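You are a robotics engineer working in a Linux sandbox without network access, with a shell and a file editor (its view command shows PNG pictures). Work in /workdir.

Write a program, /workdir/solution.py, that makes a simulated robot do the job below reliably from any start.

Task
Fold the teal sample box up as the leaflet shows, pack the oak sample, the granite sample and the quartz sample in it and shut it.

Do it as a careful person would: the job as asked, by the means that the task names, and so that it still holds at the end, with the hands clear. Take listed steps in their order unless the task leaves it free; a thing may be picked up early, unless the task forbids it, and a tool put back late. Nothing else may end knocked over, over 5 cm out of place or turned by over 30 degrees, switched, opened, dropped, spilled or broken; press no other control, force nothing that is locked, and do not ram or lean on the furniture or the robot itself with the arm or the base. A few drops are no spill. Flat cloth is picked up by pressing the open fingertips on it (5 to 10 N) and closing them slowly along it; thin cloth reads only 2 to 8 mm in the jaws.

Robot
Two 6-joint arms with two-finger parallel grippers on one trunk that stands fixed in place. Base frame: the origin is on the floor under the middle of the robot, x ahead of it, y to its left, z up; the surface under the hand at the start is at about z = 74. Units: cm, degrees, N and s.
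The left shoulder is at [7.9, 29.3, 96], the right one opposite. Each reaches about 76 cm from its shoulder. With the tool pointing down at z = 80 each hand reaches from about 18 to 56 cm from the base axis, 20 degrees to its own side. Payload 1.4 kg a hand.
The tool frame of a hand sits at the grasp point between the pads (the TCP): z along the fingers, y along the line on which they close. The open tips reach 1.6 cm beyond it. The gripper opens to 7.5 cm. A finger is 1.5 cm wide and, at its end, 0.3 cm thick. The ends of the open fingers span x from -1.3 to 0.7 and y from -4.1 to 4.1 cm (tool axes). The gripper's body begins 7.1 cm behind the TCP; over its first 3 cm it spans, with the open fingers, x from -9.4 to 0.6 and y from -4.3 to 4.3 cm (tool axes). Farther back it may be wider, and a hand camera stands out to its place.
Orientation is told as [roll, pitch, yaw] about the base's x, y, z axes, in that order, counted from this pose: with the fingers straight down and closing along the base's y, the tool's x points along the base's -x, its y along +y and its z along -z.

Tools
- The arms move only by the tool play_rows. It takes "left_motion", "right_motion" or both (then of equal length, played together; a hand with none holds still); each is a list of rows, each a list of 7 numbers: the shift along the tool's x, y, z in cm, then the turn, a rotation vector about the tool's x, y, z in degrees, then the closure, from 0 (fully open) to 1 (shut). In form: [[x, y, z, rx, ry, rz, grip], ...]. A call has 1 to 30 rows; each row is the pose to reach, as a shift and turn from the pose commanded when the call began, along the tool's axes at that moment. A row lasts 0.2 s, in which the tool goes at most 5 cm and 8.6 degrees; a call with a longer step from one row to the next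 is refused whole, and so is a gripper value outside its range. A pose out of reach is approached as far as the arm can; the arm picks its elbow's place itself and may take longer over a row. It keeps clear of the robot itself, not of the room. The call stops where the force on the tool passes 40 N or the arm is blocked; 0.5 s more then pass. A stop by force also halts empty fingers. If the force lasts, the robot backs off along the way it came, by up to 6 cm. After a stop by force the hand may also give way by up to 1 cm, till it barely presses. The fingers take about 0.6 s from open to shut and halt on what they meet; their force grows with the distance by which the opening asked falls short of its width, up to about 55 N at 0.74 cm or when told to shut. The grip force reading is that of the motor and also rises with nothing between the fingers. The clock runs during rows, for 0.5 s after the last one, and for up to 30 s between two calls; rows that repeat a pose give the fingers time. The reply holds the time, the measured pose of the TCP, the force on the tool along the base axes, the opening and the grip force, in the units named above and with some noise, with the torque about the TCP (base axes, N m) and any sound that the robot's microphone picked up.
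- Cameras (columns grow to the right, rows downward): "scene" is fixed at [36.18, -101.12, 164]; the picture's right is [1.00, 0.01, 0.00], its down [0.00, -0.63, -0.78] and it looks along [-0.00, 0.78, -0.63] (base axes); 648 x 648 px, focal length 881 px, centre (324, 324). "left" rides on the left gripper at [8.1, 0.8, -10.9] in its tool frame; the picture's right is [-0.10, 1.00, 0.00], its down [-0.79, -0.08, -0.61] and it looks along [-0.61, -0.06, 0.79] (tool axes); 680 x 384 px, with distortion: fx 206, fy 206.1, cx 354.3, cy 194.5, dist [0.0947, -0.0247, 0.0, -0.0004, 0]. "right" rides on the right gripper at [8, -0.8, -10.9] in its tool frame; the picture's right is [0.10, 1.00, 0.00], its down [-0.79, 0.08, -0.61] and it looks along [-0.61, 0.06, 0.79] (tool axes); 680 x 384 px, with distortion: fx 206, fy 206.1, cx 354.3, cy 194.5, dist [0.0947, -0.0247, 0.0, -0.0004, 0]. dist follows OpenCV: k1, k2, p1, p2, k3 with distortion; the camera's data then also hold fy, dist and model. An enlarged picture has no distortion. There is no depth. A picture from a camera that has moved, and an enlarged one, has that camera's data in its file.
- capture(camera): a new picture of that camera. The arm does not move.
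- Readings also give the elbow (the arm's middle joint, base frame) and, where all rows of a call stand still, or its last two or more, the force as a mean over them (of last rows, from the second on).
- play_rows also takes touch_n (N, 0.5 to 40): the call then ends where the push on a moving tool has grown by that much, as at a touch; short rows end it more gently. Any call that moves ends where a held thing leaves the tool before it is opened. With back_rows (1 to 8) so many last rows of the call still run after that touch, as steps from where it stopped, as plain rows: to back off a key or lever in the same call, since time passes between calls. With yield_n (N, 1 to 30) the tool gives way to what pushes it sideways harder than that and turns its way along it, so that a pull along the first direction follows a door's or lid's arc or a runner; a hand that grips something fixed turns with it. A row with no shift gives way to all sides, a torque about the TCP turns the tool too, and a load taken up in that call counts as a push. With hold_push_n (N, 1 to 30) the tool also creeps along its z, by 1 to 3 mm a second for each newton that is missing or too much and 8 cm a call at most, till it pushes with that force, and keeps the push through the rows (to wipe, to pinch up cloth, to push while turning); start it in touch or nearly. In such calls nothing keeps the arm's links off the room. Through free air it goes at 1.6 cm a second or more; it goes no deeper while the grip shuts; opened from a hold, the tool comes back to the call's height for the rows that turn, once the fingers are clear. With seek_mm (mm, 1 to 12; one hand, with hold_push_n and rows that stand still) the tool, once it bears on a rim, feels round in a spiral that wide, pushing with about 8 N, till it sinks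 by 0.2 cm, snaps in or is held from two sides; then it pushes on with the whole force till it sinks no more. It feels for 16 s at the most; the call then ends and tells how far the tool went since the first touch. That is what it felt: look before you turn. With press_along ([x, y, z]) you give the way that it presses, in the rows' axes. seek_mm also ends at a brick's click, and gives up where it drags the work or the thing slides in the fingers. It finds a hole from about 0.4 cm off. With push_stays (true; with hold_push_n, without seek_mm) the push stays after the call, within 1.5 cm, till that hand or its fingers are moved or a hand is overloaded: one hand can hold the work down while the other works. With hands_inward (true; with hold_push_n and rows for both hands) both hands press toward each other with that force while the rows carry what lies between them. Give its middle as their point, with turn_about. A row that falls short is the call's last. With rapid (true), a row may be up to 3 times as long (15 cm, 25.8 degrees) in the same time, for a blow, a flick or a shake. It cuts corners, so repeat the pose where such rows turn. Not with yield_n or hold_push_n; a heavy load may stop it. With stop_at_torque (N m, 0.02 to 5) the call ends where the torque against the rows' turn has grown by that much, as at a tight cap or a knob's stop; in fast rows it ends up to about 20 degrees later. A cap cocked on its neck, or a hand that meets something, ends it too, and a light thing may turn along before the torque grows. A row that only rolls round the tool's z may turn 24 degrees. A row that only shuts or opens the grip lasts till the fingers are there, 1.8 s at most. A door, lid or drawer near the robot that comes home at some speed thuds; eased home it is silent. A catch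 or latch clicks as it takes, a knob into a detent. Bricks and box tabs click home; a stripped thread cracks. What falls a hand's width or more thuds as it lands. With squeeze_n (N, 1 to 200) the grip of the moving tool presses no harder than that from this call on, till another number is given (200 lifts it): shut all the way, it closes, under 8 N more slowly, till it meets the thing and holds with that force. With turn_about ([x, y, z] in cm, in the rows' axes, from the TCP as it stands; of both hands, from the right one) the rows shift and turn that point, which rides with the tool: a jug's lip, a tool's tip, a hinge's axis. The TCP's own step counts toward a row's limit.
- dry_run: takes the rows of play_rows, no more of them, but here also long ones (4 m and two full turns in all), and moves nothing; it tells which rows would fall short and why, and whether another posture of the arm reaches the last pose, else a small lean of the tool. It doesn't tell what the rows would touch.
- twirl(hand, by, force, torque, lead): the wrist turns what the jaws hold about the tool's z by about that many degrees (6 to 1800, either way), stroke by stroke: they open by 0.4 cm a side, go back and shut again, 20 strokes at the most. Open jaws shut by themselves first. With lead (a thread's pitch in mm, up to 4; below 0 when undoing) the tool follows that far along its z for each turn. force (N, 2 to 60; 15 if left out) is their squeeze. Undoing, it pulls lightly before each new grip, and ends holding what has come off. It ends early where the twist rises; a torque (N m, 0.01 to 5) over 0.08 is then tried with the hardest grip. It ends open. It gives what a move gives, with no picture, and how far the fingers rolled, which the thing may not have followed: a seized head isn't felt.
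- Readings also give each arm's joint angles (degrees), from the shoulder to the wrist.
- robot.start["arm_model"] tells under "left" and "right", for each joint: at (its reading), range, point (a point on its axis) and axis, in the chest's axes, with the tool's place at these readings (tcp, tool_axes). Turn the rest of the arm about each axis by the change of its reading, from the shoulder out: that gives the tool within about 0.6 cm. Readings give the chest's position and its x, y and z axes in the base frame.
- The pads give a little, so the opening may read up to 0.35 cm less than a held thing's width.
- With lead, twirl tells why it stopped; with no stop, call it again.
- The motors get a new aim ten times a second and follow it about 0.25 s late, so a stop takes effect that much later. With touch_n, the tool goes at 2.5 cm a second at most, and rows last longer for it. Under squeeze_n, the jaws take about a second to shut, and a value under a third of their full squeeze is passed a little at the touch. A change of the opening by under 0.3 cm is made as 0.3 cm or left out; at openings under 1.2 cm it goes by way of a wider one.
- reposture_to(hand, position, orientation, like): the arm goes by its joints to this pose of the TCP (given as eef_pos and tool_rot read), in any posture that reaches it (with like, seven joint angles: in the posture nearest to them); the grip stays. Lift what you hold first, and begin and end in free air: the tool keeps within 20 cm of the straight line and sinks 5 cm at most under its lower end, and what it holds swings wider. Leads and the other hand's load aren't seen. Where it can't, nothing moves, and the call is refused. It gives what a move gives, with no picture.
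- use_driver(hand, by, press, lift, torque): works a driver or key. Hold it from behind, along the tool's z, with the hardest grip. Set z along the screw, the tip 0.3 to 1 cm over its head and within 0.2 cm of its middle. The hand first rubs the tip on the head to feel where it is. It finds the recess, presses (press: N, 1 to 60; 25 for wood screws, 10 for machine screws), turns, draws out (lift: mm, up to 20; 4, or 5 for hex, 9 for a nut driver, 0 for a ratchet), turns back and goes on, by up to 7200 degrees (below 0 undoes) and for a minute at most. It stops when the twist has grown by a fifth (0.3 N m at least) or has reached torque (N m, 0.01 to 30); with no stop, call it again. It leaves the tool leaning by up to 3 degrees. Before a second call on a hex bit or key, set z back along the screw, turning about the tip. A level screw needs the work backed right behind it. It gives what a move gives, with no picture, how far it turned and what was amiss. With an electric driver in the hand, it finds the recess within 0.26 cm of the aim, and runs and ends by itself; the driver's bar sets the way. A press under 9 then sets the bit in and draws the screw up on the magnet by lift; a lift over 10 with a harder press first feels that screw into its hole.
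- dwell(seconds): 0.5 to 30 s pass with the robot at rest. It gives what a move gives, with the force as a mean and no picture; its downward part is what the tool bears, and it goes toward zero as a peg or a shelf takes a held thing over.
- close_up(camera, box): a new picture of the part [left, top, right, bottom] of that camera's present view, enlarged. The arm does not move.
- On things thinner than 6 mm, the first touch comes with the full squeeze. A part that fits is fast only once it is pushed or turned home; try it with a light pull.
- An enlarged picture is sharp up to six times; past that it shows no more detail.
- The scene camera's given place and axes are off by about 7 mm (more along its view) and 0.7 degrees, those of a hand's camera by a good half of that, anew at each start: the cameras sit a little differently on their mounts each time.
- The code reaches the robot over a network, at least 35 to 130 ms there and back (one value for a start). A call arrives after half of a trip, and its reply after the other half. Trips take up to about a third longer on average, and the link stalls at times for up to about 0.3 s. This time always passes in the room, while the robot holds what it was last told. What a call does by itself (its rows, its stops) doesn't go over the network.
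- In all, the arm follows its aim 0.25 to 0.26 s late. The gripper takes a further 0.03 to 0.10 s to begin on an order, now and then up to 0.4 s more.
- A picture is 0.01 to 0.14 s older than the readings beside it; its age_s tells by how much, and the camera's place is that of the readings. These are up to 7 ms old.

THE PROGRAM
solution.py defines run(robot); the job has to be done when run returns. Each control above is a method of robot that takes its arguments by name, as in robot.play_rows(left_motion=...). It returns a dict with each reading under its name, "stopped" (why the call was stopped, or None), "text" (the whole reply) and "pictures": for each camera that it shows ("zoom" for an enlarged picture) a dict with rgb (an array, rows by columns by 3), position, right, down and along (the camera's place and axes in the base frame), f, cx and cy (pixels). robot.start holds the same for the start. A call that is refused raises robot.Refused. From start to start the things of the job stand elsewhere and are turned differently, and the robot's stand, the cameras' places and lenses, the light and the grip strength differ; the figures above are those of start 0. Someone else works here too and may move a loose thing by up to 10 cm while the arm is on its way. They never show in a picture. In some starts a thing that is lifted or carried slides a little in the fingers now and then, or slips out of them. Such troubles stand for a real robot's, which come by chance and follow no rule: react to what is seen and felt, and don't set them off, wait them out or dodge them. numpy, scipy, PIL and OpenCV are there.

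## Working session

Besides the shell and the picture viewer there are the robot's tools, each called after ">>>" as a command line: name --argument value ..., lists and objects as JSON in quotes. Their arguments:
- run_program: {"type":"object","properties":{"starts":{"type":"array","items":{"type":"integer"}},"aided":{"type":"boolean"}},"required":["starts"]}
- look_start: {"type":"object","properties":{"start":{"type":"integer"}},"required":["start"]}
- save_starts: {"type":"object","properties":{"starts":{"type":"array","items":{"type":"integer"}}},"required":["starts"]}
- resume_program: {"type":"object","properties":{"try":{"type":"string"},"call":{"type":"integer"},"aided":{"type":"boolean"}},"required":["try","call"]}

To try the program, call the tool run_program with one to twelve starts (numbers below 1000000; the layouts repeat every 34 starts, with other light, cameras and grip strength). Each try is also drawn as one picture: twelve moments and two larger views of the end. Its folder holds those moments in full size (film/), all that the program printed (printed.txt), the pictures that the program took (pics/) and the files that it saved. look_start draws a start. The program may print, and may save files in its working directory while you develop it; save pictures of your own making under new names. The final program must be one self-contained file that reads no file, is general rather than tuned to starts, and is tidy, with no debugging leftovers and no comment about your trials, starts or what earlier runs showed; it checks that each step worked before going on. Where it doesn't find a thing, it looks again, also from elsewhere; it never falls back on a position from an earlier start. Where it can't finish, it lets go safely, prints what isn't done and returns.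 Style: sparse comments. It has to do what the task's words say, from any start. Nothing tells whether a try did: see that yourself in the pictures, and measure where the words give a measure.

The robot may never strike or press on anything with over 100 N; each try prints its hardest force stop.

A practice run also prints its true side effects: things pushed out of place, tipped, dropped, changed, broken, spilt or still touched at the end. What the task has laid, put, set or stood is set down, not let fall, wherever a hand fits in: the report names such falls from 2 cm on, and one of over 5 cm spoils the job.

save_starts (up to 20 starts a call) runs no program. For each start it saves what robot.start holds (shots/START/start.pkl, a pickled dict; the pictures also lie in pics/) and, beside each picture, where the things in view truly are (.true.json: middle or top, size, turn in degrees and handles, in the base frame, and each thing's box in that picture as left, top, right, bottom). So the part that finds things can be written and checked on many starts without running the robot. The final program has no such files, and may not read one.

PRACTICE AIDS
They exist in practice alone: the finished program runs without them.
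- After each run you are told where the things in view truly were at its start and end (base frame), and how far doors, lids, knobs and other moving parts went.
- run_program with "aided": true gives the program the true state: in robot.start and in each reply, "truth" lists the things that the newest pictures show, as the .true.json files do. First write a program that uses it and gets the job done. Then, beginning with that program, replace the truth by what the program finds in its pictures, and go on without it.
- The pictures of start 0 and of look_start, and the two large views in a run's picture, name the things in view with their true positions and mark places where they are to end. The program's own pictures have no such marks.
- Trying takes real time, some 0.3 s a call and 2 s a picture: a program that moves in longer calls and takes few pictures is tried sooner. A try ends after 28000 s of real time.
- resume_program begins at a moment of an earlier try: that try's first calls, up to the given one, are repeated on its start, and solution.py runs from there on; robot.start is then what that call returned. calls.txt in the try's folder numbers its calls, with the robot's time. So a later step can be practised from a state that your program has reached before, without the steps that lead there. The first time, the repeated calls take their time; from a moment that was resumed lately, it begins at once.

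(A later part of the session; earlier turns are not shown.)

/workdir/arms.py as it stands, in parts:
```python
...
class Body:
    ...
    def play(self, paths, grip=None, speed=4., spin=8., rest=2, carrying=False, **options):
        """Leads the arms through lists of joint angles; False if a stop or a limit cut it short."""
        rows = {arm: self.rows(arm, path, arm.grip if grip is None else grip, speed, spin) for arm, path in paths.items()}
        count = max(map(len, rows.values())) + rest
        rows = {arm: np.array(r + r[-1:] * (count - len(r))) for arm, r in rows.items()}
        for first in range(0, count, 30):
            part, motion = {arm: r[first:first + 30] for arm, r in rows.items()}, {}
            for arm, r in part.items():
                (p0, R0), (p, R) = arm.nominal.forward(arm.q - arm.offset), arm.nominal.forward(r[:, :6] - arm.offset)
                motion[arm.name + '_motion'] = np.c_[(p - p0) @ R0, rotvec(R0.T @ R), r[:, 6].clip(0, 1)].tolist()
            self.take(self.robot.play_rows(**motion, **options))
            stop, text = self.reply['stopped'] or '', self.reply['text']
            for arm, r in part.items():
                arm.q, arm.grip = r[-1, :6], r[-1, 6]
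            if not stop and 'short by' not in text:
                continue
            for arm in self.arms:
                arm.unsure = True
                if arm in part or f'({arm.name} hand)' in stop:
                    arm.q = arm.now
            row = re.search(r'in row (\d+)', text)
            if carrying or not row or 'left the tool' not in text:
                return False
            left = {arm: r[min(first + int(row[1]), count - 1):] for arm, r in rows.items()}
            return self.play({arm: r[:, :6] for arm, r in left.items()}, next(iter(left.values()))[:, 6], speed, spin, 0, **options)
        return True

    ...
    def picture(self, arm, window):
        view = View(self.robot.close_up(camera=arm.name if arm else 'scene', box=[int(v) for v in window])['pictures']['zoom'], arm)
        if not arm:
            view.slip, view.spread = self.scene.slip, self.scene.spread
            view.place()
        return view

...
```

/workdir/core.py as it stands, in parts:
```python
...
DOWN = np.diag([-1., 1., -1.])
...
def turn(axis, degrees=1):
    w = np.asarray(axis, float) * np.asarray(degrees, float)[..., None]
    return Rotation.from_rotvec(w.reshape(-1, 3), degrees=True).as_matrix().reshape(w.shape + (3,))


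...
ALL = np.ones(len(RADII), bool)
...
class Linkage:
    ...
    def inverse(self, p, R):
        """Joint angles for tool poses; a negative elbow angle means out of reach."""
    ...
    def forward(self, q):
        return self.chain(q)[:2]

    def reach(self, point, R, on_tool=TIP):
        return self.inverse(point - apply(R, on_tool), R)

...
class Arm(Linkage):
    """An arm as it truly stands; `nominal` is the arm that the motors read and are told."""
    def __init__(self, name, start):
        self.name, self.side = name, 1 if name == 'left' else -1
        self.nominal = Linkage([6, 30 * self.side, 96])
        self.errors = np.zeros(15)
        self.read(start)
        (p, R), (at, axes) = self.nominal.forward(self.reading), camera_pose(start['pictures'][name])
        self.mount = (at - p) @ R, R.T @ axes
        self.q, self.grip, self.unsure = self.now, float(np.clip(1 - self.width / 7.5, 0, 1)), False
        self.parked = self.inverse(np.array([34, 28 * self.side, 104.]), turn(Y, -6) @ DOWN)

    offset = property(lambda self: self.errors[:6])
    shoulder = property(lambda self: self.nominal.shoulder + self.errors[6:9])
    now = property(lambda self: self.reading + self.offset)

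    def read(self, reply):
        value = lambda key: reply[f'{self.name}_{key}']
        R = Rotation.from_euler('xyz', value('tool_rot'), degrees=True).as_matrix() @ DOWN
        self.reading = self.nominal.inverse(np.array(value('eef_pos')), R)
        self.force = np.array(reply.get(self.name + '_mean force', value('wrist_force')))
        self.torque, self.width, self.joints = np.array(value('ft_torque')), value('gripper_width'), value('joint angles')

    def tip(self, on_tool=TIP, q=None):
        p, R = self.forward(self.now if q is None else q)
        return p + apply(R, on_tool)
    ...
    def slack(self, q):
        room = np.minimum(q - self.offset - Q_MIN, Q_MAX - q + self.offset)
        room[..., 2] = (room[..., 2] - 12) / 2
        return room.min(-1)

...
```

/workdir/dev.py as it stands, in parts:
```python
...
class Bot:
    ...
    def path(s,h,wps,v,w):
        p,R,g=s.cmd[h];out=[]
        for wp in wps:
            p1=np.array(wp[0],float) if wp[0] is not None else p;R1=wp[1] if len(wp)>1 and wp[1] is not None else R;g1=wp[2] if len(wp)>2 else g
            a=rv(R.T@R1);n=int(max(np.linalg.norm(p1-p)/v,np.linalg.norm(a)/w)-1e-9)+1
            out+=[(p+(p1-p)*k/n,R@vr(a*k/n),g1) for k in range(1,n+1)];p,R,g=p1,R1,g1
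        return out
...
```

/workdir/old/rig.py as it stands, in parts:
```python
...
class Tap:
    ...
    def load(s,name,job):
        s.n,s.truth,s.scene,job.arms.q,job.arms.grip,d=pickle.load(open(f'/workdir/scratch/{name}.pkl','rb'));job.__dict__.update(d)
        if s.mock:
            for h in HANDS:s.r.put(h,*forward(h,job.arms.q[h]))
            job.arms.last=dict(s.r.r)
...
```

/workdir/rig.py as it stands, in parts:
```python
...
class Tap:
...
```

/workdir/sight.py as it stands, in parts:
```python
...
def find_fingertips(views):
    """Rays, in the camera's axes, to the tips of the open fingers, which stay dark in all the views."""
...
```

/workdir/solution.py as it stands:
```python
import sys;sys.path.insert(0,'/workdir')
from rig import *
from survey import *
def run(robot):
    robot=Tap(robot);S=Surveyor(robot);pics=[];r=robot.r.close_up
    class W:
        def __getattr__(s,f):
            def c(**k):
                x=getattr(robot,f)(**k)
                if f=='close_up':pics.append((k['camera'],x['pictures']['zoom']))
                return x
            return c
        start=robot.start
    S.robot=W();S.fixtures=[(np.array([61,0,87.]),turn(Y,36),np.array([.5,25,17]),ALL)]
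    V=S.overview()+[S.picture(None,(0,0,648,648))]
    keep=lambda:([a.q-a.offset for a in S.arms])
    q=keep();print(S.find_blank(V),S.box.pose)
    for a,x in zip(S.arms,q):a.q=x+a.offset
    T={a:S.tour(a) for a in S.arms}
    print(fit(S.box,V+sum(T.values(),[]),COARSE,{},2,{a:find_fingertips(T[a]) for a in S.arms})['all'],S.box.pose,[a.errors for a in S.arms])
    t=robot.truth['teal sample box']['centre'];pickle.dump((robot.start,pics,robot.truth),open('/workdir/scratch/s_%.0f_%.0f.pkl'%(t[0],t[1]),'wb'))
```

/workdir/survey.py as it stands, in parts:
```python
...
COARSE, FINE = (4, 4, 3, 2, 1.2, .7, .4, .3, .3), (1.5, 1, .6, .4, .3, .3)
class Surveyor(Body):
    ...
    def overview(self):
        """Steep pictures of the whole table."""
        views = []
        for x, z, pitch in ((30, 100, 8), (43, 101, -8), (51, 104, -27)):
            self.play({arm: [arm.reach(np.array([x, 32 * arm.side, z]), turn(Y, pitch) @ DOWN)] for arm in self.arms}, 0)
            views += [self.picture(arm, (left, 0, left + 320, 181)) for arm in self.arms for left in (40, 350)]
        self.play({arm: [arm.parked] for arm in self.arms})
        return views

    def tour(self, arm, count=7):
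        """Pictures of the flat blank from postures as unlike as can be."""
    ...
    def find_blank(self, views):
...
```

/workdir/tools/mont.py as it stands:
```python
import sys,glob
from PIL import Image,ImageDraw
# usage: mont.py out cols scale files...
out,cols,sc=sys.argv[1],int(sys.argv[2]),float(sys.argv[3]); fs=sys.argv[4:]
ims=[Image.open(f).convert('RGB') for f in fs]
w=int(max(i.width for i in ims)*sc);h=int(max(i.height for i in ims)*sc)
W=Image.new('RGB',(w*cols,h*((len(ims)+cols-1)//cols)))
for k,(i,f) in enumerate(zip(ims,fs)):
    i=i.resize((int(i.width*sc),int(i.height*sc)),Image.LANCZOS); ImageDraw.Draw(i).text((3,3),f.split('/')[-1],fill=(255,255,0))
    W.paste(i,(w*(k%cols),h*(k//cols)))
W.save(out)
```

```bash
cd /workdir && cat old/job.py; cat scratch/exp055.py 2>/dev/null | head -60
```

```text
from rig import *
class Dry(Exception):pass
class Job:
    dry=False
    def __init__(s,robot):
        s.robot=robot;s.arms=Arms(robot);s.box=Box(0,0,0);"teal sample box" in robot.truth and robot.fill(s.box);s.things=[]
    def slabs(s,touched=(),**k):return s.box.slabs(touched,**k)+s.things
    def go(s,h,q,grip=None,**k):
        A=s.arms;g=A.grip[h] if grip is None else grip;o=OTHER[h]
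        gap,way=A.route(h,A.q[h],q,s.slabs(),g,balls(o,np.array([A.q[o],A.measured(o)]),A.grip[o]))
        if gap<.5:print('  route gap %.1f'%gap)
        if not A.play({h:way},g,**k):raise Trouble('the way was blocked')
    def park(s,h):
        if np.abs(s.arms.q[h]-park(h)).max()>1e-6:s.go(h,park(h),rest=0)
        s.arms.anchor(h)
    def crease(s,name,N=22,Fz=29,top=40,a=1.5,hands=HANDS,spots=(-3,0,3),L=None):
        A=s.arms;H,e,n,m=s.box.crease(name);L=L or PANELS[name][3];nu=np.degrees(np.arctan2(n[1],n[0]))
        th=np.linspace(0,top,6);roll=lambda a:np.degrees(np.arctan2(L*sind(th),a+L*cosd(th)))
        plans=[]
        for h in hands:
            for flip in(1,-1):
                phis=np.arange(-25,26,5.);R0=turn(n,phis)@turn(Z,nu-90*flip)@DOWN
                for x in spots:
                    P=H+e*x-n*a+Z*CARD/2
                    st=Stroke(h,turn(e,roll(a))@R0[:,None],[P]*6,[0,0,-Fz],[0,-flip*3.3,1.6],.1,np.abs(phis)/25+abs(x)/10,s.slabs())
                    plans.append((st.score,h,flip,P,st,phis[st.choice]))
        _,h,flip,P,st,phi=max(plans,key=lambda p:p[0])
        if s.dry:raise Dry(st.margin,st.score,h)
        print('crease',name,h,'flip',flip,'phi',phi,'margin %.1f'%st.margin)
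        R0=st.R[0];cx=0 if abs(phi)<3 else .6*np.sign(-R0[2,0]);inner=lambda w:np.array([cx,-flip*(w/2+.1),1.6])
        s.park(OTHER[h]);r=-2.
        q=reach(h,P+Z*1.2,turn(e,r)@R0,inner(7.5));s.go(h,q,0,squeeze_n=N);A.settle(h,q,.3)
        for i in range(6):
            A.play({h:[loaded(h,reach(h,P,turn(e,r)@R0,inner(7.5)),P+n*1.5,[0,0,-Fz])]},speed=.8)
            d=np.array(A.last[h+'_ft_torque'])@e/A.force(h)[2]*100
            if abs(d+2.3)<.8 or s.robot.mock:break
            r+=np.clip((d+2.3)*.8,-3,3)
        tell(A,h,'cop %.1f r %.1f'%(d,r))
        A.jaws(h,1,8,squeeze_n=N);tell(A,h,'clamp')
        w=A.width(h) if not s.robot.mock else a+L;P=A.tip(h,inner(w));R=A.pose(h)[1] if not s.robot.mock else R0;a=w-L
        if s.robot.mock:P=plans[0][3]*0+H-n*a
        span=np.hypot(L*sind(th),a+L*cosd(th))
        q=[loaded(h,reach(h,P,turn(e,t)@R,inner(sp)),P,[0,0,-Fz]) for t,sp in zip(roll(a),span)]
        A.play({h:q[1:]},rest=0);tell(A,h,'rolled');s.robot.sync(s.box)
        A.play({h:[A.measured(h)]},rest=0);A.jaws(h,0)
        p,R=forward(h,A.q[h]);A.play({h:[inverse(h,p+Z*4+n*.5,R)]},rest=0);s.park(h);s.robot.sync(s.box)
    def pair(s,R,paths,F,cost,slabs,holds,hold,moved=(),hands=HANDS,**kw):
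        plans=[];RH=leaning([0,15,30,42],30)
        for h in hands:
            for c,path in paths:
                f=Stroke(h,R,path,F,cost=cost+c,slabs=slabs,**kw)
                if f.margin<-.5:continue
                pts=f.points
                line=np.asarray(F)[np.argmax(norm(np.asarray(F)[:,:2]))];line=np.cross(line,Z)/norm(line[:2])
                for P in holds:
                    if (P[1]-pts[:,1].mean())*(1 if h=='right' else -1)<-3:continue
                    o=Stroke(OTHER[h],RH,[P],[0,0,-hold],cost=(tilt_of(RH)/30)**2+abs((P-pts[len(pts)//2])@line)/15,slabs=s.slabs()+list(moved),avoid=f.swept,keep=80)
                    plans.append((f.score+o.score,f,o,P,pts))
        A=s.arms
        for _,f,o,P,pts in sorted(plans,key=lambda p:-p[0]):
            h,g=f.hand,o.hand
            if A.route(h,park(h),f.q[0],s.slabs(),1,np.r_[o.swept])[0]>.3:break
        else:raise Trouble('no plan')
        if s.dry:raise Dry(min(f.margin,o.margin),f.score+o.score,h)
        print(' pair',h,pts[0],to_rpy(f.R[0]).round(0),'margin %.1f'%f.margin,'holder',P,to_rpy(o.R[0]).round(0),'%.1f'%o.margin)
        s.go(g,reach(g,P+Z*1.2,o.R[0]),1,squeeze_n=200,rest=0);A.play({g:o.command},speed=1);tell(A,g,'hold')
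        s.held=g,reach(g,P+Z*2,o.R[0])
        return f,pts
    def free(s):
        g,q=s.held;s.arms.play({g:[q]},rest=0);s.park(OTHER[g]);s.park(g);s.robot.sync(s.box)
    def moment(s,th,t0,k):return 100*k*np.maximum(np.minimum(th-t0,16+.365*(th-16)),0)
    def sweep(s,name,top,holds,hold=20,k=.006,r=3.9,spots=(-3,0,3),look=(),more=(1,1.8,2.8),dwell=0):
        A=s.arms;H,e,n,m=s.box.crease(name);L=PANELS[name][3];t0=s.box.angle[name];r=min(r,L-1)
        th=np.array([t0,*[t for t in(30,45,60,75,90,105,120,135,150) if t0+5<t<top-5],top]);d=np.outer(cosd(th),n)+np.outer(sind(th),m);nrm=np.outer(sind(th),n)-np.outer(cosd(th),m)
        tips=np.where((th<90)[:,None],d*L-Z*(L-r)+n*.5,d*r+nrm*.45);tips[0,2]=-.1 if t0<55 else tips[0,2];tips[:,2]=np.maximum(tips[:,2],-.1)
        gam=np.interp(th,[0,60,90,120,150,180],[10,10,-10,-50,-78,-90]);M=s.moment(th,t0,k)*np.interp(th,[120,150,160],more)
        F=(M/np.where(th<90,L,r)/sind(th+gam))[:,None]*(np.outer(sind(gam),m)-np.outer(cosd(gam),n))
        tips=np.vstack([tips[0]+n*1.3,tips]);F=np.vstack([[0,0,0],F]);th=np.r_[t0,th]
        R=leaning([0,8,16,24]);lean=-np.degrees(np.arcsin(R[:,:,2]@n));ok=(R[:,:,0]@n<.25)&(lean>-3);R,lean=R[ok],lean[ok]
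        kids=[name]+[c for c in PANELS if PANELS[c][0]==name];print('sweep',name)
        f,pts=s.pair(R,[(abs(x)/10,H+e*x+tips) for x in spots],F,np.abs(lean-14)/20+tilt_of(R)/50,s.slabs(kids,**{name:th}),holds,hold,s.slabs(**{name:top}));h=f.hand
        s.go(h,reach(h,pts[0]+Z*1.5,f.R[0]),1,squeeze_n=200);A.settle(h,reach(h,pts[0]+Z*1.5,f.R[0]),.4)
        A.play({h:[reach(h,pts[0]-Z*.3,f.R[0])]},speed=1);tell(A,h,'down')
        i=1
        for t in (*look,top):
            j=np.searchsorted(th,t,'right')
            if j>i:
                A.play({h:f.command[i:j]},speed=1.5,rest=8);i=j;tell(A,h,'%d want %s %s'%(th[j-1],pts[j-1],-F[j-1]));s.robot.sync(s.box)
        if dwell:s.robot.dwell(seconds=dwell)
        if s.robot.mock:s.box.angle[name]=.635*(top-16)
        back=[reach(h,pts[j]+Z*(j<len(th)-1)*.5,f.R[0]) for j in range(len(th)-1,0,-1) if th[j]>=100]
        A.play({h:back+[A.raised(h,back[-1],4)]},speed=2,rest=0);s.free()
    def ear(s,name,top,holds,k=.0018,r=4.0,dwell=0,times=1):
        A=s.arms;H,e,n,m=s.box.crease(name);t0=s.box.angle[name];th=np.r_[t0,np.linspace(t0,top,8)];side=PANELS[name][0]
        d=np.outer(cosd(th),n)+np.outer(sind(th),m);nrm=np.outer(sind(th),n)-np.outer(cosd(th),m)
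        tips=H+d*r+nrm*.15;tips[0]+=nrm[0]*1.2;tips[:,2]=TABLE+2.2;F=-nrm*(s.moment(th,t0,k)*np.interp(th,[130,160],[1,2])/r)[:,None]
        R0=leaning([0,12,22],15);spins=np.array([0,.25,.5]);R=np.concatenate([R0[:,None]@turn(Z,-np.sign(e[2])*f*(th-t0)) for f in spins]);print('ear',name)
        out=bulge(R,-nrm,2.6);ok=out.max(-1)<2.1;R,out=R[ok],out[ok];cost=tilt_of(R[:,0])/30+out.mean(-1)
        f,pts=s.pair(R,[(0,tips+nrm*out[...,None])],F,cost,[x for x in s.slabs() if norm(x[0]-H-d[0]*PANELS[name][3]/2)>.5],holds,16);h=f.hand
        s.go(h,f.q[0],1,squeeze_n=200);tell(A,h,'want %s'%pts[0]);A.settle(h,f.q[0],.4);tell(A,h)
        for i in range(times):
            A.play({h:f.command[1+3*(i>0):]},speed=1.5);tell(A,h,'want %s %s'%(pts[-1],-F[-1]));s.robot.sync(s.box)
            if dwell:s.robot.dwell(seconds=dwell);s.robot.sync(s.box)
            A.play({h:list(f.q[::-1][:6])},speed=2,rest=0)
        A.play({h:[A.raised(h,f.q[3],5)]},speed=2,rest=0);s.free()
        if s.robot.mock:s.box.angle[name]=.635*(top-16)
    def shift(s,pose,names=('left side','right side')):
        A=s.arms;plans=[];goal=Box(*pose);goal.angle=s.box.angle
        for name in names:
            if s.box.angle[name]<60:continue
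            lean=90-s.box.angle[name];mid=np.array(PANELS[name][1]);out=heading(PANELS[name][2])[:2]
            for h in HANDS:
                for x in(-4,0,4):
                    pts=[b.point(name,*(mid+out*2.2+[0,x])) for b in(s.box,goal)];phis=np.tile(np.arange(-30,31,10.),2);flips=np.repeat([90,-90],7)
                    R=np.stack([turn(e,-lean)@turn(n,phis)@turn(Z,np.degrees(np.arctan2(n[1],n[0]))+flips)@DOWN for _,e,n,_ in(s.box.crease(name),goal.crease(name))],1)
                    f=Stroke(h,R,pts,grip=.5,cost=np.abs(phis)/30+abs(x-4)/10);plans.append((f.score,f,name))
        _,f,name=max(plans,key=lambda p:p[0]);h=f.hand;print('shift',name,h,'margin %.1f'%f.margin);s.park(OTHER[h])
        s.go(h,f.q[0],.5);A.jaws(h,1,5,squeeze_n=20);tell(A,h,'grip')
        A.play({h:[A.raised(h,f.q[0],.6),A.raised(h,f.q[1],.6),f.q[1]]},speed=2,spin=4);A.jaws(h,.5,2);s.box.pose[:]=pose
        A.play({h:[A.raised(h,f.q[1],5)]},rest=0);s.park(h);s.robot.sync(s.box)
    def roll(s,holds,lean=35,span=6.,phis=np.arange(-30,31,10.)):
        A=s.arms;H,e,n,m=s.box.crease('front wall');nu=np.degrees(np.arctan2(n[1],n[0]))
        # out, up, force out, force up, opening, lean
        T=np.array([[12,-.1,0,0,0,lean],[9.2,0,-1,0,0,lean],[8.7,2.6,-1,1.2,0,lean],[7.1,5.3,-2,.8,0,lean],[4.9,7.3,-2.5,-.3,0,lean],
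           [4.9,7.3,-2.5,-.3,span,lean],[2.1,8.4,-2.8,-1.5,span,lean],[-1.2,8,-2.7,-2.8,span,lean],[-3.3,6.8,-2.4,-3.8,span,lean],[-4.1,5.1,-2,-5,span,lean],[-4,4,-1.5,-6,5.4,lean],
           [-3.2,3,-1,-8,3.8,20],[-2.5,2.4,-.5,-10,2.6,5],[-2.2,2.2,0,-10,2.3,0],[-.9,2,0,-6,0,0]])
        pts=H+np.outer(T[:,0],n)+np.outer(T[:,1],m);F=np.outer(T[:,2],n)+np.outer(T[:,3],m);grips=1-T[:,4]/7.5;print('roll');plans=[]
        skip=['front wall','wall top','inner wall','left front ear','right front ear']
        for flip in(1,-1):
            R=turn(e,-T[:,5])@(turn(n,phis)@turn(Z,nu-90*flip)@DOWN)[:,None];on=np.c_[0*grips,-flip*np.maximum(T[:,4],1*(T[:,5]<1))/2,0*grips+1.6]
            plans+=[(Stroke(h,R,pts,F,on,.3,np.abs(phis)/20).score,h,R,on) for h in HANDS]
        _,h,R,on=max(plans,key=lambda p:p[0])
        f,pts=s.pair(R,[(0,pts)],F,np.abs(phis)/20,[],holds,16,hands=[h],on_tool=on,grip=.3)
        s.go(h,A.raised(h,f.q[0],1.5),1,squeeze_n=200,rest=0);A.play({h:[A.raised(h,f.q[0],-.3)]},speed=1);tell(A,h,'down')
        for a,b in((1,5),(5,6),(6,10),(10,12),(12,14),(14,15)):
            A.play({h:f.command[a:b]},grips[a:b],speed=1,spin=3,rest=2+5*(b==15),squeeze_n=200);tell(A,h,'pusher %s want %s'%(A.tip(h,on[b-1]),pts[b-1]));s.robot.sync(s.box,13,H)
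        s.pinching=h
    def seat(s):
        A=s.arms;h=s.pinching;g=OTHER[h];H,e,n,m=s.box.crease('front wall');nu=np.degrees(np.arctan2(n[1],n[0]));on=[-1.8,0,.3]
        O=np.array([(side,yaw,roll,pitch) for side in(0,180) for yaw in(-30,-15,0,15,30) for roll in(-20,-10,0,10,20) for pitch in(25,35)],float)
        R=turn(n,O[:,2])@turn(Z,nu+180+O[:,0]+O[:,1])@DOWN@turn(Y,O[:,3]);C=abs(O[:,1])/40+abs(O[:,2])/20+O[:,0]/300
        av=(balls(h,A.measured(h),.9),balls(h,A.q[h],.9));pl=[]
        for u in(-7.5,-5.5,5.5,7.5):
            P=s.box.point('floor',u,-7.7,5.5);f=Stroke(g,R,[P,P+Z*2],[[0,0,-32],[0,0,0]],on,cost=C,avoid=av);pl.append((f.score,f,P))
        _,f,P=max(pl,key=lambda p:p[0]);print('seat',P,to_rpy(f.R[0]),f.margin)
        A.play({g:[A.measured(g)]},rest=0);s.go(g,f.q[1]);tell(A,g,'edge %s'%A.tip(g,on))
        for F in(8,16,24,30,35):
            A.play({g:[loaded(g,f.q[0],P,-Z*F)]},speed=1.2);tell(A,g,'edge %s'%A.tip(g,on));s.robot.sync(s.box,11,H)
            if F==16:A.jaws(h,1-1.3/7.5,3);tell(A,h)
        s.robot.save('d5',s)
        A.play({g:[f.q[1]]});s.robot.sync(s.box,11,H)
        A.play({h:[A.measured(h)]});A.jaws(h,.1);A.play({h:[A.raised(h,A.q[h],7)]},rest=0);s.robot.sync(s.box)
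    def nudge(s,force=4):
        A=s.arms;plans=[];R0=leaning([0,10,20])
        for names in(('left side','right side'),('right side','left side')):
            for v in(-4,0,4):
                fs=[]
                for h,name in zip(HANDS,names):
                    H,e,n,m=s.box.crease(name);P=H+m*3.8+s.box.frame('floor')[0][:,1]*v;R=R0[R0[:,:,0]@n<.25]
                    fs.append(Stroke(h,R,[P+n*2.8,P+n*.5],[0*n,-n*force],cost=tilt_of(R)/20,slabs=s.slabs([name]),avoid=fs[0].swept if fs else None))
                plans.append((fs[0].score+fs[1].score-abs(v)/8,fs))
        fs=max(plans,key=lambda p:p[0])[1];print('nudge',[(to_rpy(f.R[0]).round(0),round(f.margin,1)) for f in fs])
        for f in fs:s.go(f.hand,f.q[0],1,squeeze_n=200,rest=0)
        A.play({f.hand:f.command[1:] for f in fs},speed=1,rest=3)
        for h in HANDS:tell(A,h)
        s.robot.sync(s.box);A.play({f.hand:[f.q[0],A.raised(f.hand,f.q[0],4)] for f in fs},speed=2,rest=0)
        for h in HANDS:s.park(h)
        s.robot.sync(s.box)
    def leave(s):
        A=s.arms;h=s.pinching;A.play({h:[A.measured(h)]});A.jaws(h,.1);A.play({h:[A.raised(h,A.q[h],7)]},rest=0);s.free()
    def pack(s,name,u,v,along):
        A=s.arms;t=s.robot.truth[name];C=np.array([*t['centre'][:2],TABLE+.6]);yaw=t['yaw'];D=s.box.point('floor',u,v,.75);plans=[]
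        pitch=np.arange(-30,31,10.)
        for h in HANDS:
            for a in(0,180):
                for c in(0,180):
                    R=np.stack([turn(Z,y)@DOWN@turn(Y,pitch) for y in(yaw+a,s.box.pose[2]+along+c)],1)
                    f=Stroke(h,R,[C,D],grip=.3,cost=np.abs(pitch)/20,slabs=s.slabs());plans.append((f.score,f))
        f=max(plans,key=lambda p:p[0])[1];h=f.hand;print('pack',name,h,'%.1f'%f.margin,to_rpy(f.R[0]).round(0),to_rpy(f.R[1]).round(0));s.park(OTHER[h])
        q=A.raised(h,f.q[0],2.5);s.go(h,q,0);A.settle(h,q);A.play({h:[A.q[h]+f.q[0]-q]},speed=1.5);A.jaws(h,1,6,squeeze_n=30);tell(A,h,'grip')
        q=A.raised(h,f.q[1],6);A.play({h:[A.raised(h,f.q[0],12)]},carrying=True,rest=0);s.go(h,q,carrying=True);A.settle(h,q,.15)
        A.play({h:[A.q[h]+A.raised(h,f.q[1],-.3)-q]},speed=1.2,carrying=True);tell(A,h,'put %s'%D);A.jaws(h,1-5.5/7.5,3);A.play({h:[q]},speed=2,rest=0);s.park(h);s.robot.sync(s.box)
    def lift(s,holds,top=50,wings=(('left lid wing',-1),('right lid wing',1))):
        A=s.arms;b=s.box;th=np.linspace(0,top,5);ang={'back wall':th*.75,'lid':th*.25};H,e,n,m=b.crease('back wall');plans=[];RH=leaning([0,15,30],30)
        for name,side in wings:
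            pts=b.point(name,side*10.7,23.5,0,**ang);lean=np.tile(np.arange(-30,11,10.),2);flips=np.repeat([0,180],5)
            R=turn(e,lean[:,None]+th)@(turn(Z,b.pose[2]+90+flips)@DOWN)[:,None]
            for h in HANDS:
                f=Stroke(h,R,pts,grip=.6,cost=np.abs(lean+20)/30,slabs=s.slabs(['left lid wing','right lid wing','lid'],**ang))
                for P in holds:
                    if (P[1]-pts[:,1].mean())*(1 if h=='right' else -1)<-3:continue
                    o=Stroke(OTHER[h],RH,[P],[0,0,-15],cost=(tilt_of(RH)/30)**2,slabs=s.slabs(),avoid=f.swept);plans.append((f.score+o.score,f,o,P))
        _,f,o,P=max(plans,key=lambda p:p[0]);h,g=f.hand,o.hand;print('lift',h,f.margin,o.margin,to_rpy(f.R[0]))
        s.go(g,reach(g,P+Z*1.2,o.R[0]),1,squeeze_n=200,rest=0);A.play({g:o.command},speed=1);tell(A,g,'hold');s.held=g,reach(g,P+Z*2,o.R[0])
        q=A.raised(h,f.q[0],3.5);s.go(h,q,.55);A.settle(h,q);A.play({h:[f.q[0]]},speed=1.5);A.jaws(h,1,5,squeeze_n=15);tell(A,h,'grip')
        A.play({h:f.q[1:]},speed=2,spin=5);tell(A,h,'want %s'%f.points[-1]);s.robot.sync(b)
        A.play({h:f.q[2:4][::-1]},speed=2,spin=5,rest=0);A.jaws(h,.55);A.play({h:[A.raised(h,f.q[2],6)]},rest=0);s.free()
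    def shut(s):
        A=s.arms;b=s.box;H,e,n,m=b.crease('back wall');w0,l0,f0=b.angle['back wall'],b.angle['lid'],b.angle['lid flap']
        wall=np.array([w0,w0,30,50,70,85,90,90,90,90,90,90.]);lid=np.array([l0,l0,16,26,30,32,42,55,65,75,82,92.]);psi=wall+lid;ang={'back wall':wall,'lid':lid}
        nrm=np.outer(sind(psi),n)-np.outer(cosd(psi),m);lean=np.interp(psi,[0,90,170],[30,20,20]);plans=[]
        F=-nrm*np.interp(psi,[w0+l0,60,155,165,172,182],[0,1.5,2.5,4,6,14])[:,None];R=turn(e,-lean)@leaning([0,15])[:,None];cost=np.maximum(R[:,0,:,0]@n,0)*2+tilt_of(R[:,-1])/30;print('shut')
        RB=turn(e,30)@leaning([0,15]);RB=RB[RB[:,:,0]@n>-.3];cb=bulge(RB,n,3)+tilt_of(RB)/30
        tuck={'back wall':90,'lid':np.array([65,65,65,75,79,79.]),'lid flap':np.array([f0,f0,112,108,104,104])}
        for h in HANDS:
            for u in(-4,0,4):
                p=b.point('lid',u,np.interp(psi,[60,130],[26,22]),-.5,**ang);p[psi<60]=(b.point('lid',u,28.35,0,**ang)-Z*2-n*.3)[psi<60];p[0]+=n*2;p[:,2]=np.maximum(p[:,2],TABLE+.6)
                f=Stroke(h,R,p,F,cost=cost+abs(u)/10,slabs=s.slabs(['lid','lid flap'],**ang))
                for x in(-4,0,4):
                    P=b.point('lid flap',x,28.35+np.array([2.4,2.4,2.4,2.2,1.8,1.8]),-.5,**tuck);P[0]-=n*2.5;P[-1]+=Z-n*3
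                    o=Stroke(OTHER[h],RB,P,np.outer([0,0,3,3,3,0],n),cost=cb+abs(x)/10,slabs=s.slabs(['wall top','front wall','inner wall','lid flap','lid'],**tuck),avoid=(f.swept[0][8:-1],f.swept[1][8:-1]));plans.append((f.score+o.score,f,o))
        _,f,o=max(plans,key=lambda p:p[0]);h,g=f.hand,o.hand;p=f.points;print(h,f.margin,to_rpy(f.R[-1]),p[-1],o.margin,to_rpy(o.R[0]),o.points[0])
        look=lambda:s.robot.sync(b,16,b.point('floor',0,-2,4))
        s.go(h,f.q[0],1,squeeze_n=200);A.settle(h,f.q[0],.4)
        A.play({h:f.command[1:9]},speed=2);tell(A,h,'want %s'%p[8]);look()
        s.go(g,o.q[0],1,squeeze_n=200);A.settle(g,o.q[0],.2);A.play({g:o.command[1:3]},speed=1);tell(A,g,'want %s'%o.points[2]);look()
        for i in(0,1):A.play({h:[f.command[9+i]],g:[o.command[3+i]]},speed=.6);tell(A,h,'want %s'%p[9+i]);tell(A,g,'want %s'%o.points[3+i]);look()
        A.play({g:o.q[-1:]},speed=1.5,rest=0);s.park(g);look()
        A.play({h:f.command[-1:]},speed=1);tell(A,h,'want %s'%p[-1]);look()
        s.robot.save('h2',s);A.play({h:[A.raised(h,f.q[-1],6)]},speed=1.5);look();s.park(h);s.robot.dwell(seconds=20);look()
import sys;sys.path.insert(0,'/workdir')
from job import *
def run(robot):
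    robot=Tap(robot);j=Job(robot);b=j.box
    fl=lambda us,vs:[b.point('floor',u,v,.15) for u in us for v in vs]
    for p in('left side','right side','inner wall'):
        j.crease(p,a=1.8,top=48,spots=(-1,1))
        if robot.mock:b.angle[p]=20
    j.sweep('right side',160,fl((-5,-2),(-4,0,4)),hold=14,r=4.1,dwell=4)
    j.shift((39,-1,22))
    j.sweep('left side',160,fl((5,2),(-4,0,4)),hold=14,r=4.1,dwell=4)
    robot.save('e2',j)
    for e in('left front ear','right front ear'):j.ear(e,155,fl((-4,0,4),(3,10)))
    robot.save('e3',j)
    j.roll(fl((-4,0,4),(6,11)))
    robot.save('e4',j)
    j.leave()
```

```bash
cd /workdir && python - <<'E'
import re
s=open('core.py').read()
s=s.replace("""        self.q, self.grip, self.unsure = self.now, float(np.clip(1 - self.width / 7.5, 0, 1)), False
        self.parked = self.inverse(np.array([34, 28 * self.side, 104.]), turn(Y, -6) @ DOWN)
""","""        self.order, self.grip, self.unsure = self.reading, float(np.clip(1 - self.width / 7.5, 0, 1)), False
        self.home = self.nominal.inverse(np.array([34, 28 * self.side, 104.]), turn(Y, -6) @ DOWN)
""")
s=s.replace("""    now = property(lambda self: self.reading + self.offset)
""","""    now = property(lambda self: self.reading + self.offset)
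    q = property(lambda self: self.order + self.offset)
    parked = property(lambda self: self.home + self.offset)
""")
open('core.py','w').write(s)
s=open('arms.py').read()
s=s.replace("arm.q, arm.grip = r[-1, :6], r[-1, 6]","arm.order, arm.grip = r[-1, :6] - arm.offset, r[-1, 6]")
s=s.replace("                    arm.q = arm.now\n","                    arm.order = arm.reading\n")
s=s.replace("arm.nominal.forward(arm.q - arm.offset)","arm.nominal.forward(arm.order)")
open('arms.py','w').write(s)
E
python - <<'E'
import sys;sys.path.insert(0,'/workdir')
from rig import *
st=pickle.load(open('/workdir/shots/2/start.pkl','rb'));a=Arm('left',st)
print(a.home,a.slack(a.home))
for x,z,p in((30,100,8),(30,97,4),(30,96,5),(32,98,2),(28,96,6),(43,101,-8),(43,101,-12),(51,104,-27)):
    q=a.reach(np.array([x,32,z]),turn(Y,p)@DOWN);print(x,z,p,q,a.slack(q))
E
python tools/mont.py scratch/m.png 3 0.8 shots/17/pics/000_scene.png shots/20/pics/000_scene.png shots/10/pics/000_scene.png shots/5/pics/000_scene.png shots/2/pics/000_scene.png shots/30/pics/000_scene.png
```

```text
[-3.7  7.6 68.4 98.1 -0.4 -3.7] 3.4004574481947856
30 100 8 [  3.7  10.7  72.9 104.3  -0.5   3.7] -2.8126880583682805
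30 97 4 [ 3.9  6.6 83.5 94.  -0.3  3.8] 7.545092836489204
30 96 5 [ 3.8  7.6 84.9 92.6 -0.3  3.8] 8.94319258768671
32 98 2 [ 3.7  9.1 77.9 95.  -0.1  3.7] 6.453351399254316
28 96 6 [ 4.   4.2 88.9 92.9 -0.4  4. ] 8.580737750729
43 101 -8 [ 2.9 26.3 46.9 98.8  0.4  2.9] 2.713068097605614
43 101 -12 [ 3.1 21.4 54.  92.6  0.6  3. ] 8.883046997061001
51 104 -27 [ 2.8 26.8 41.8 84.5  1.3  2.5] 14.90409624258254
```

View /workdir/scratch/m.png

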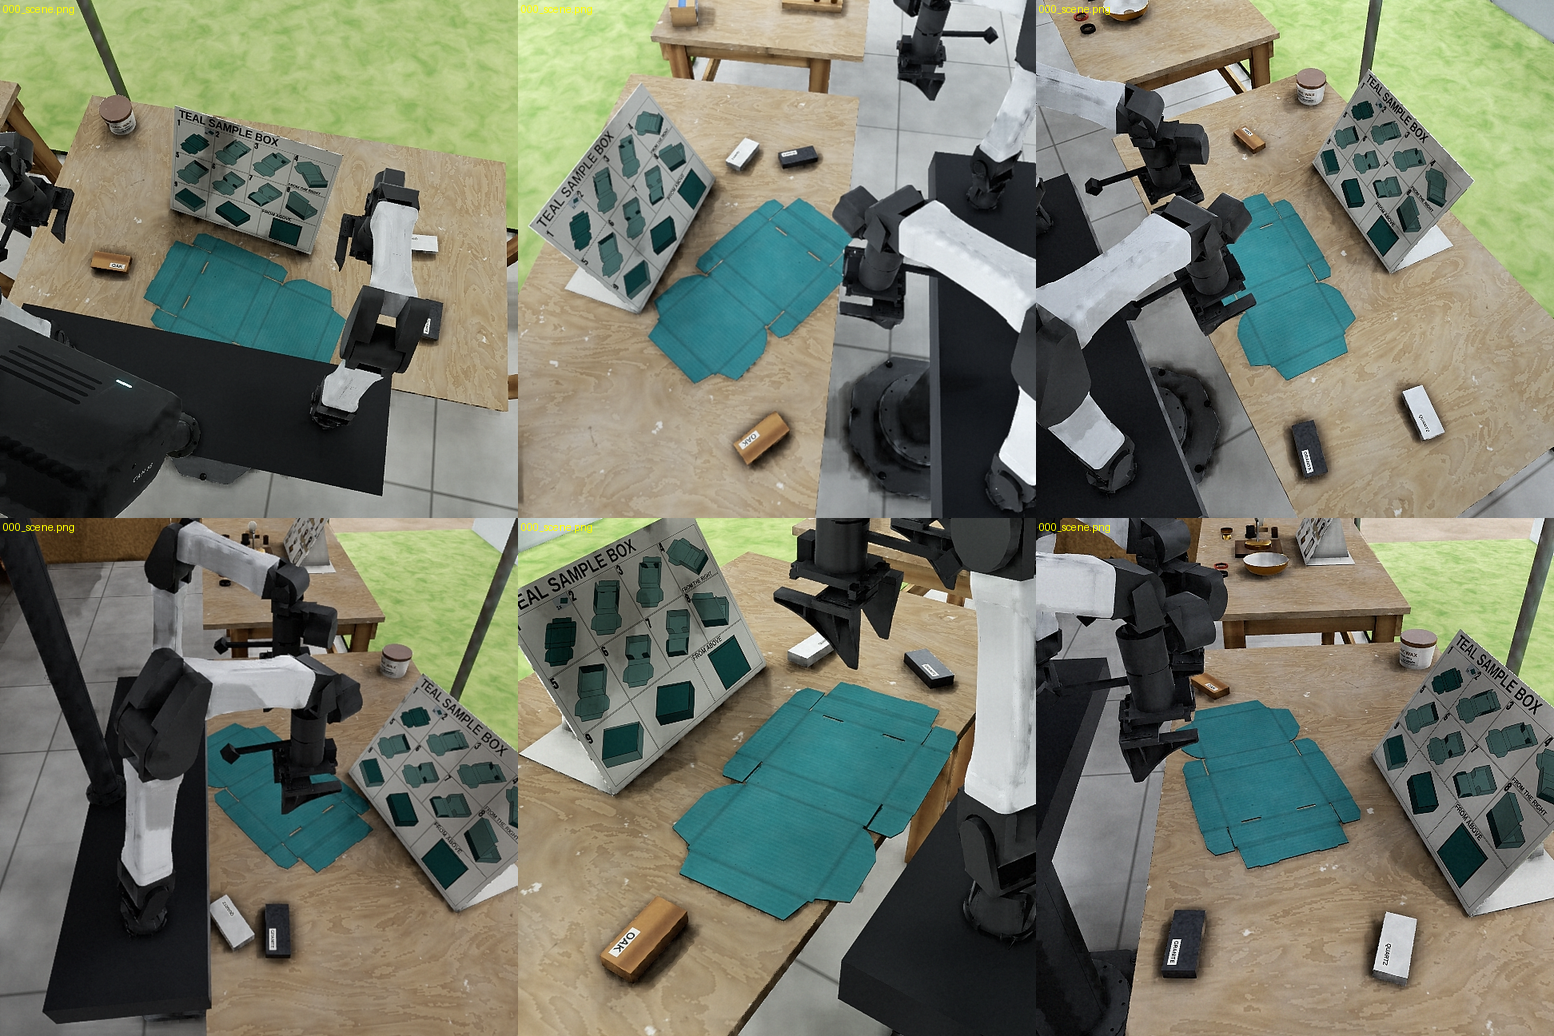

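```bash
cd /workdir && python - <<'E'
import sys;sys.path.insert(0,'/workdir')
from rig import *
st=pickle.load(open('/workdir/shots/2/start.pkl','rb'));a=Arm('left',st)
for x,z,p in((34,104,-6),(34,104,-10),(34,103,-10),(33,103,-9)):
    q=a.inverse(np.array([x,28,z]),turn(Y,p)@DOWN);print(x,z,p,q,a.slack(q))
names={}
for n in range(34):
    for c in('scene','left','right'):
        for t in json.load(open(f'/workdir/shots/{n}/pics/000_{c}.true.json'))['things']: names.setdefault(t['name'],t)
for k,t in names.items():
    if 'teal' not in k:print(k,t)
print([ (n,np.round(pickle.load(open(f'/workdir/shots/{n}/start.pkl','rb'))['left_eef_pos']),np.round(pickle.load(open(f'/workdir/shots/{n}/start.pkl','rb'))['right_eef_pos'])) for n in range(0,34,3)])
E
```

```text
34 104 -6 [-3.7  7.6 68.4 98.1 -0.4 -3.7] 3.4004574481947856
34 104 -10 [-3.9  3.8 72.3 93.9 -0.7 -3.8] 7.62432403763394
34 103 -10 [-3.9  3.3 75.2 91.5 -0.7 -3.8] 9.986089379340598
33 103 -9 [-4.   2.1 76.5 92.4 -0.6 -3.9] 9.06585121242422
oak sample {'name': 'oak sample', 'centre': [28.7, 38.4, 75.0], 'size': [10.0, 4.6, 2.0], 'yaw': 162.0, 'tilt': 0, 'foot_top_z': [74.0, 76.0], 'box': [259, 198, 276, 220]}
granite sample {'name': 'granite sample', 'centre': [32.6, -36.1, 75.0], 'size': [10.0, 4.6, 2.0], 'yaw': -40.0, 'tilt': 0, 'foot_top_z': [74.0, 76.0], 'box': [253, 511, 340, 589]}
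quartz sample {'name': 'quartz sample', 'centre': [52.7, -23.9, 75.0], 'size': [10.0, 4.6, 2.0], 'yaw': -162.0, 'tilt': 0, 'foot_top_z': [74.0, 76.0], 'box': [411, 448, 497, 500]}
sample box leaflet {'name': 'sample box leaflet', 'centre': [58.6, -2.5, 87.3], 'size': [42.0, 19.3, 26.5], 'yaw': -99.0, 'tilt': 0, 'foot_top_z': [74.0, 100.5], 'box': [213, 132, 430, 318]}
[(0, array([36., 17., 95.]), array([ 29., -17.,  98.])), (3, array([32.,  9., 95.]), array([ 30., -56.,  95.])), (6, array([31., 11., 98.]), array([ 33., -21., 100.])), (9, array([32., 10., 95.]), array([ 26., -10., 101.])), (12, array([32., 10., 95.]), array([ 36., -23.,  95.])), (15, array([ 31.,  13., 100.]), array([ 31., -11.,  95.])), (18, array([ 29.,  18., 102.]), array([ 30., -14., 100.])), (21, array([32.,  9., 95.]), array([ 34., -27., 100.])), (24, array([29., 42., 98.]), array([ 28., -17.,  99.])), (27, array([27., -2., 95.]), array([ 28., -28.,  99.])), (30, array([31., 13., 95.]), array([32., -9., 95.])), (33, array([27.,  4., 98.]), array([ 29., -26., 102.]))]
```

```bash
cd /workdir && sed -i 's/np.array(\[34, 28 \* self.side, 104.\]), turn(Y, -6)/np.array([34, 28 * self.side, 103.5]), turn(Y, -10)/' core.py && sed -i 's/((30, 100, 8), (43, 101, -8), (51, 104, -27))/((29, 96.5, 5), (43, 101, -12), (51, 104, -27))/' survey.py && cat > solution.py <<'E'
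import sys;sys.path.insert(0,'/workdir')
from rig import *
from survey import *
def run(robot):
    robot=Tap(robot);S=Surveyor(robot);pics=[]
    class W:
        def __getattr__(s,f):
            def c(**k):
                x=getattr(robot,f)(**k)
                if f=='close_up':pics.append((k['camera'],x['pictures']['zoom']))
                return x
            return c
        start=robot.start
    t=robot.truth['sample box leaflet']
    S.robot=W();S.fixtures=[(np.array(t['centre']),turn(Z,t['yaw']+90)@turn(Y,36),np.array([.5,21,16.5]),ALL)]
    V=S.overview()+[S.picture(None,(0,0,648,648))]
    print(S.find_blank(V),S.box.pose)
    T={a:S.tour(a) for a in S.arms}
    print(fit(S.box,V+sum(T.values(),[]),COARSE,{},2,{a:find_fingertips(T[a]) for a in S.arms})['all'],S.box.pose,[a.errors for a in S.arms])
    pickle.dump((robot.start,pics,robot.truth),open('survey.pkl','wb'))
E
```

```text
(no output)
```

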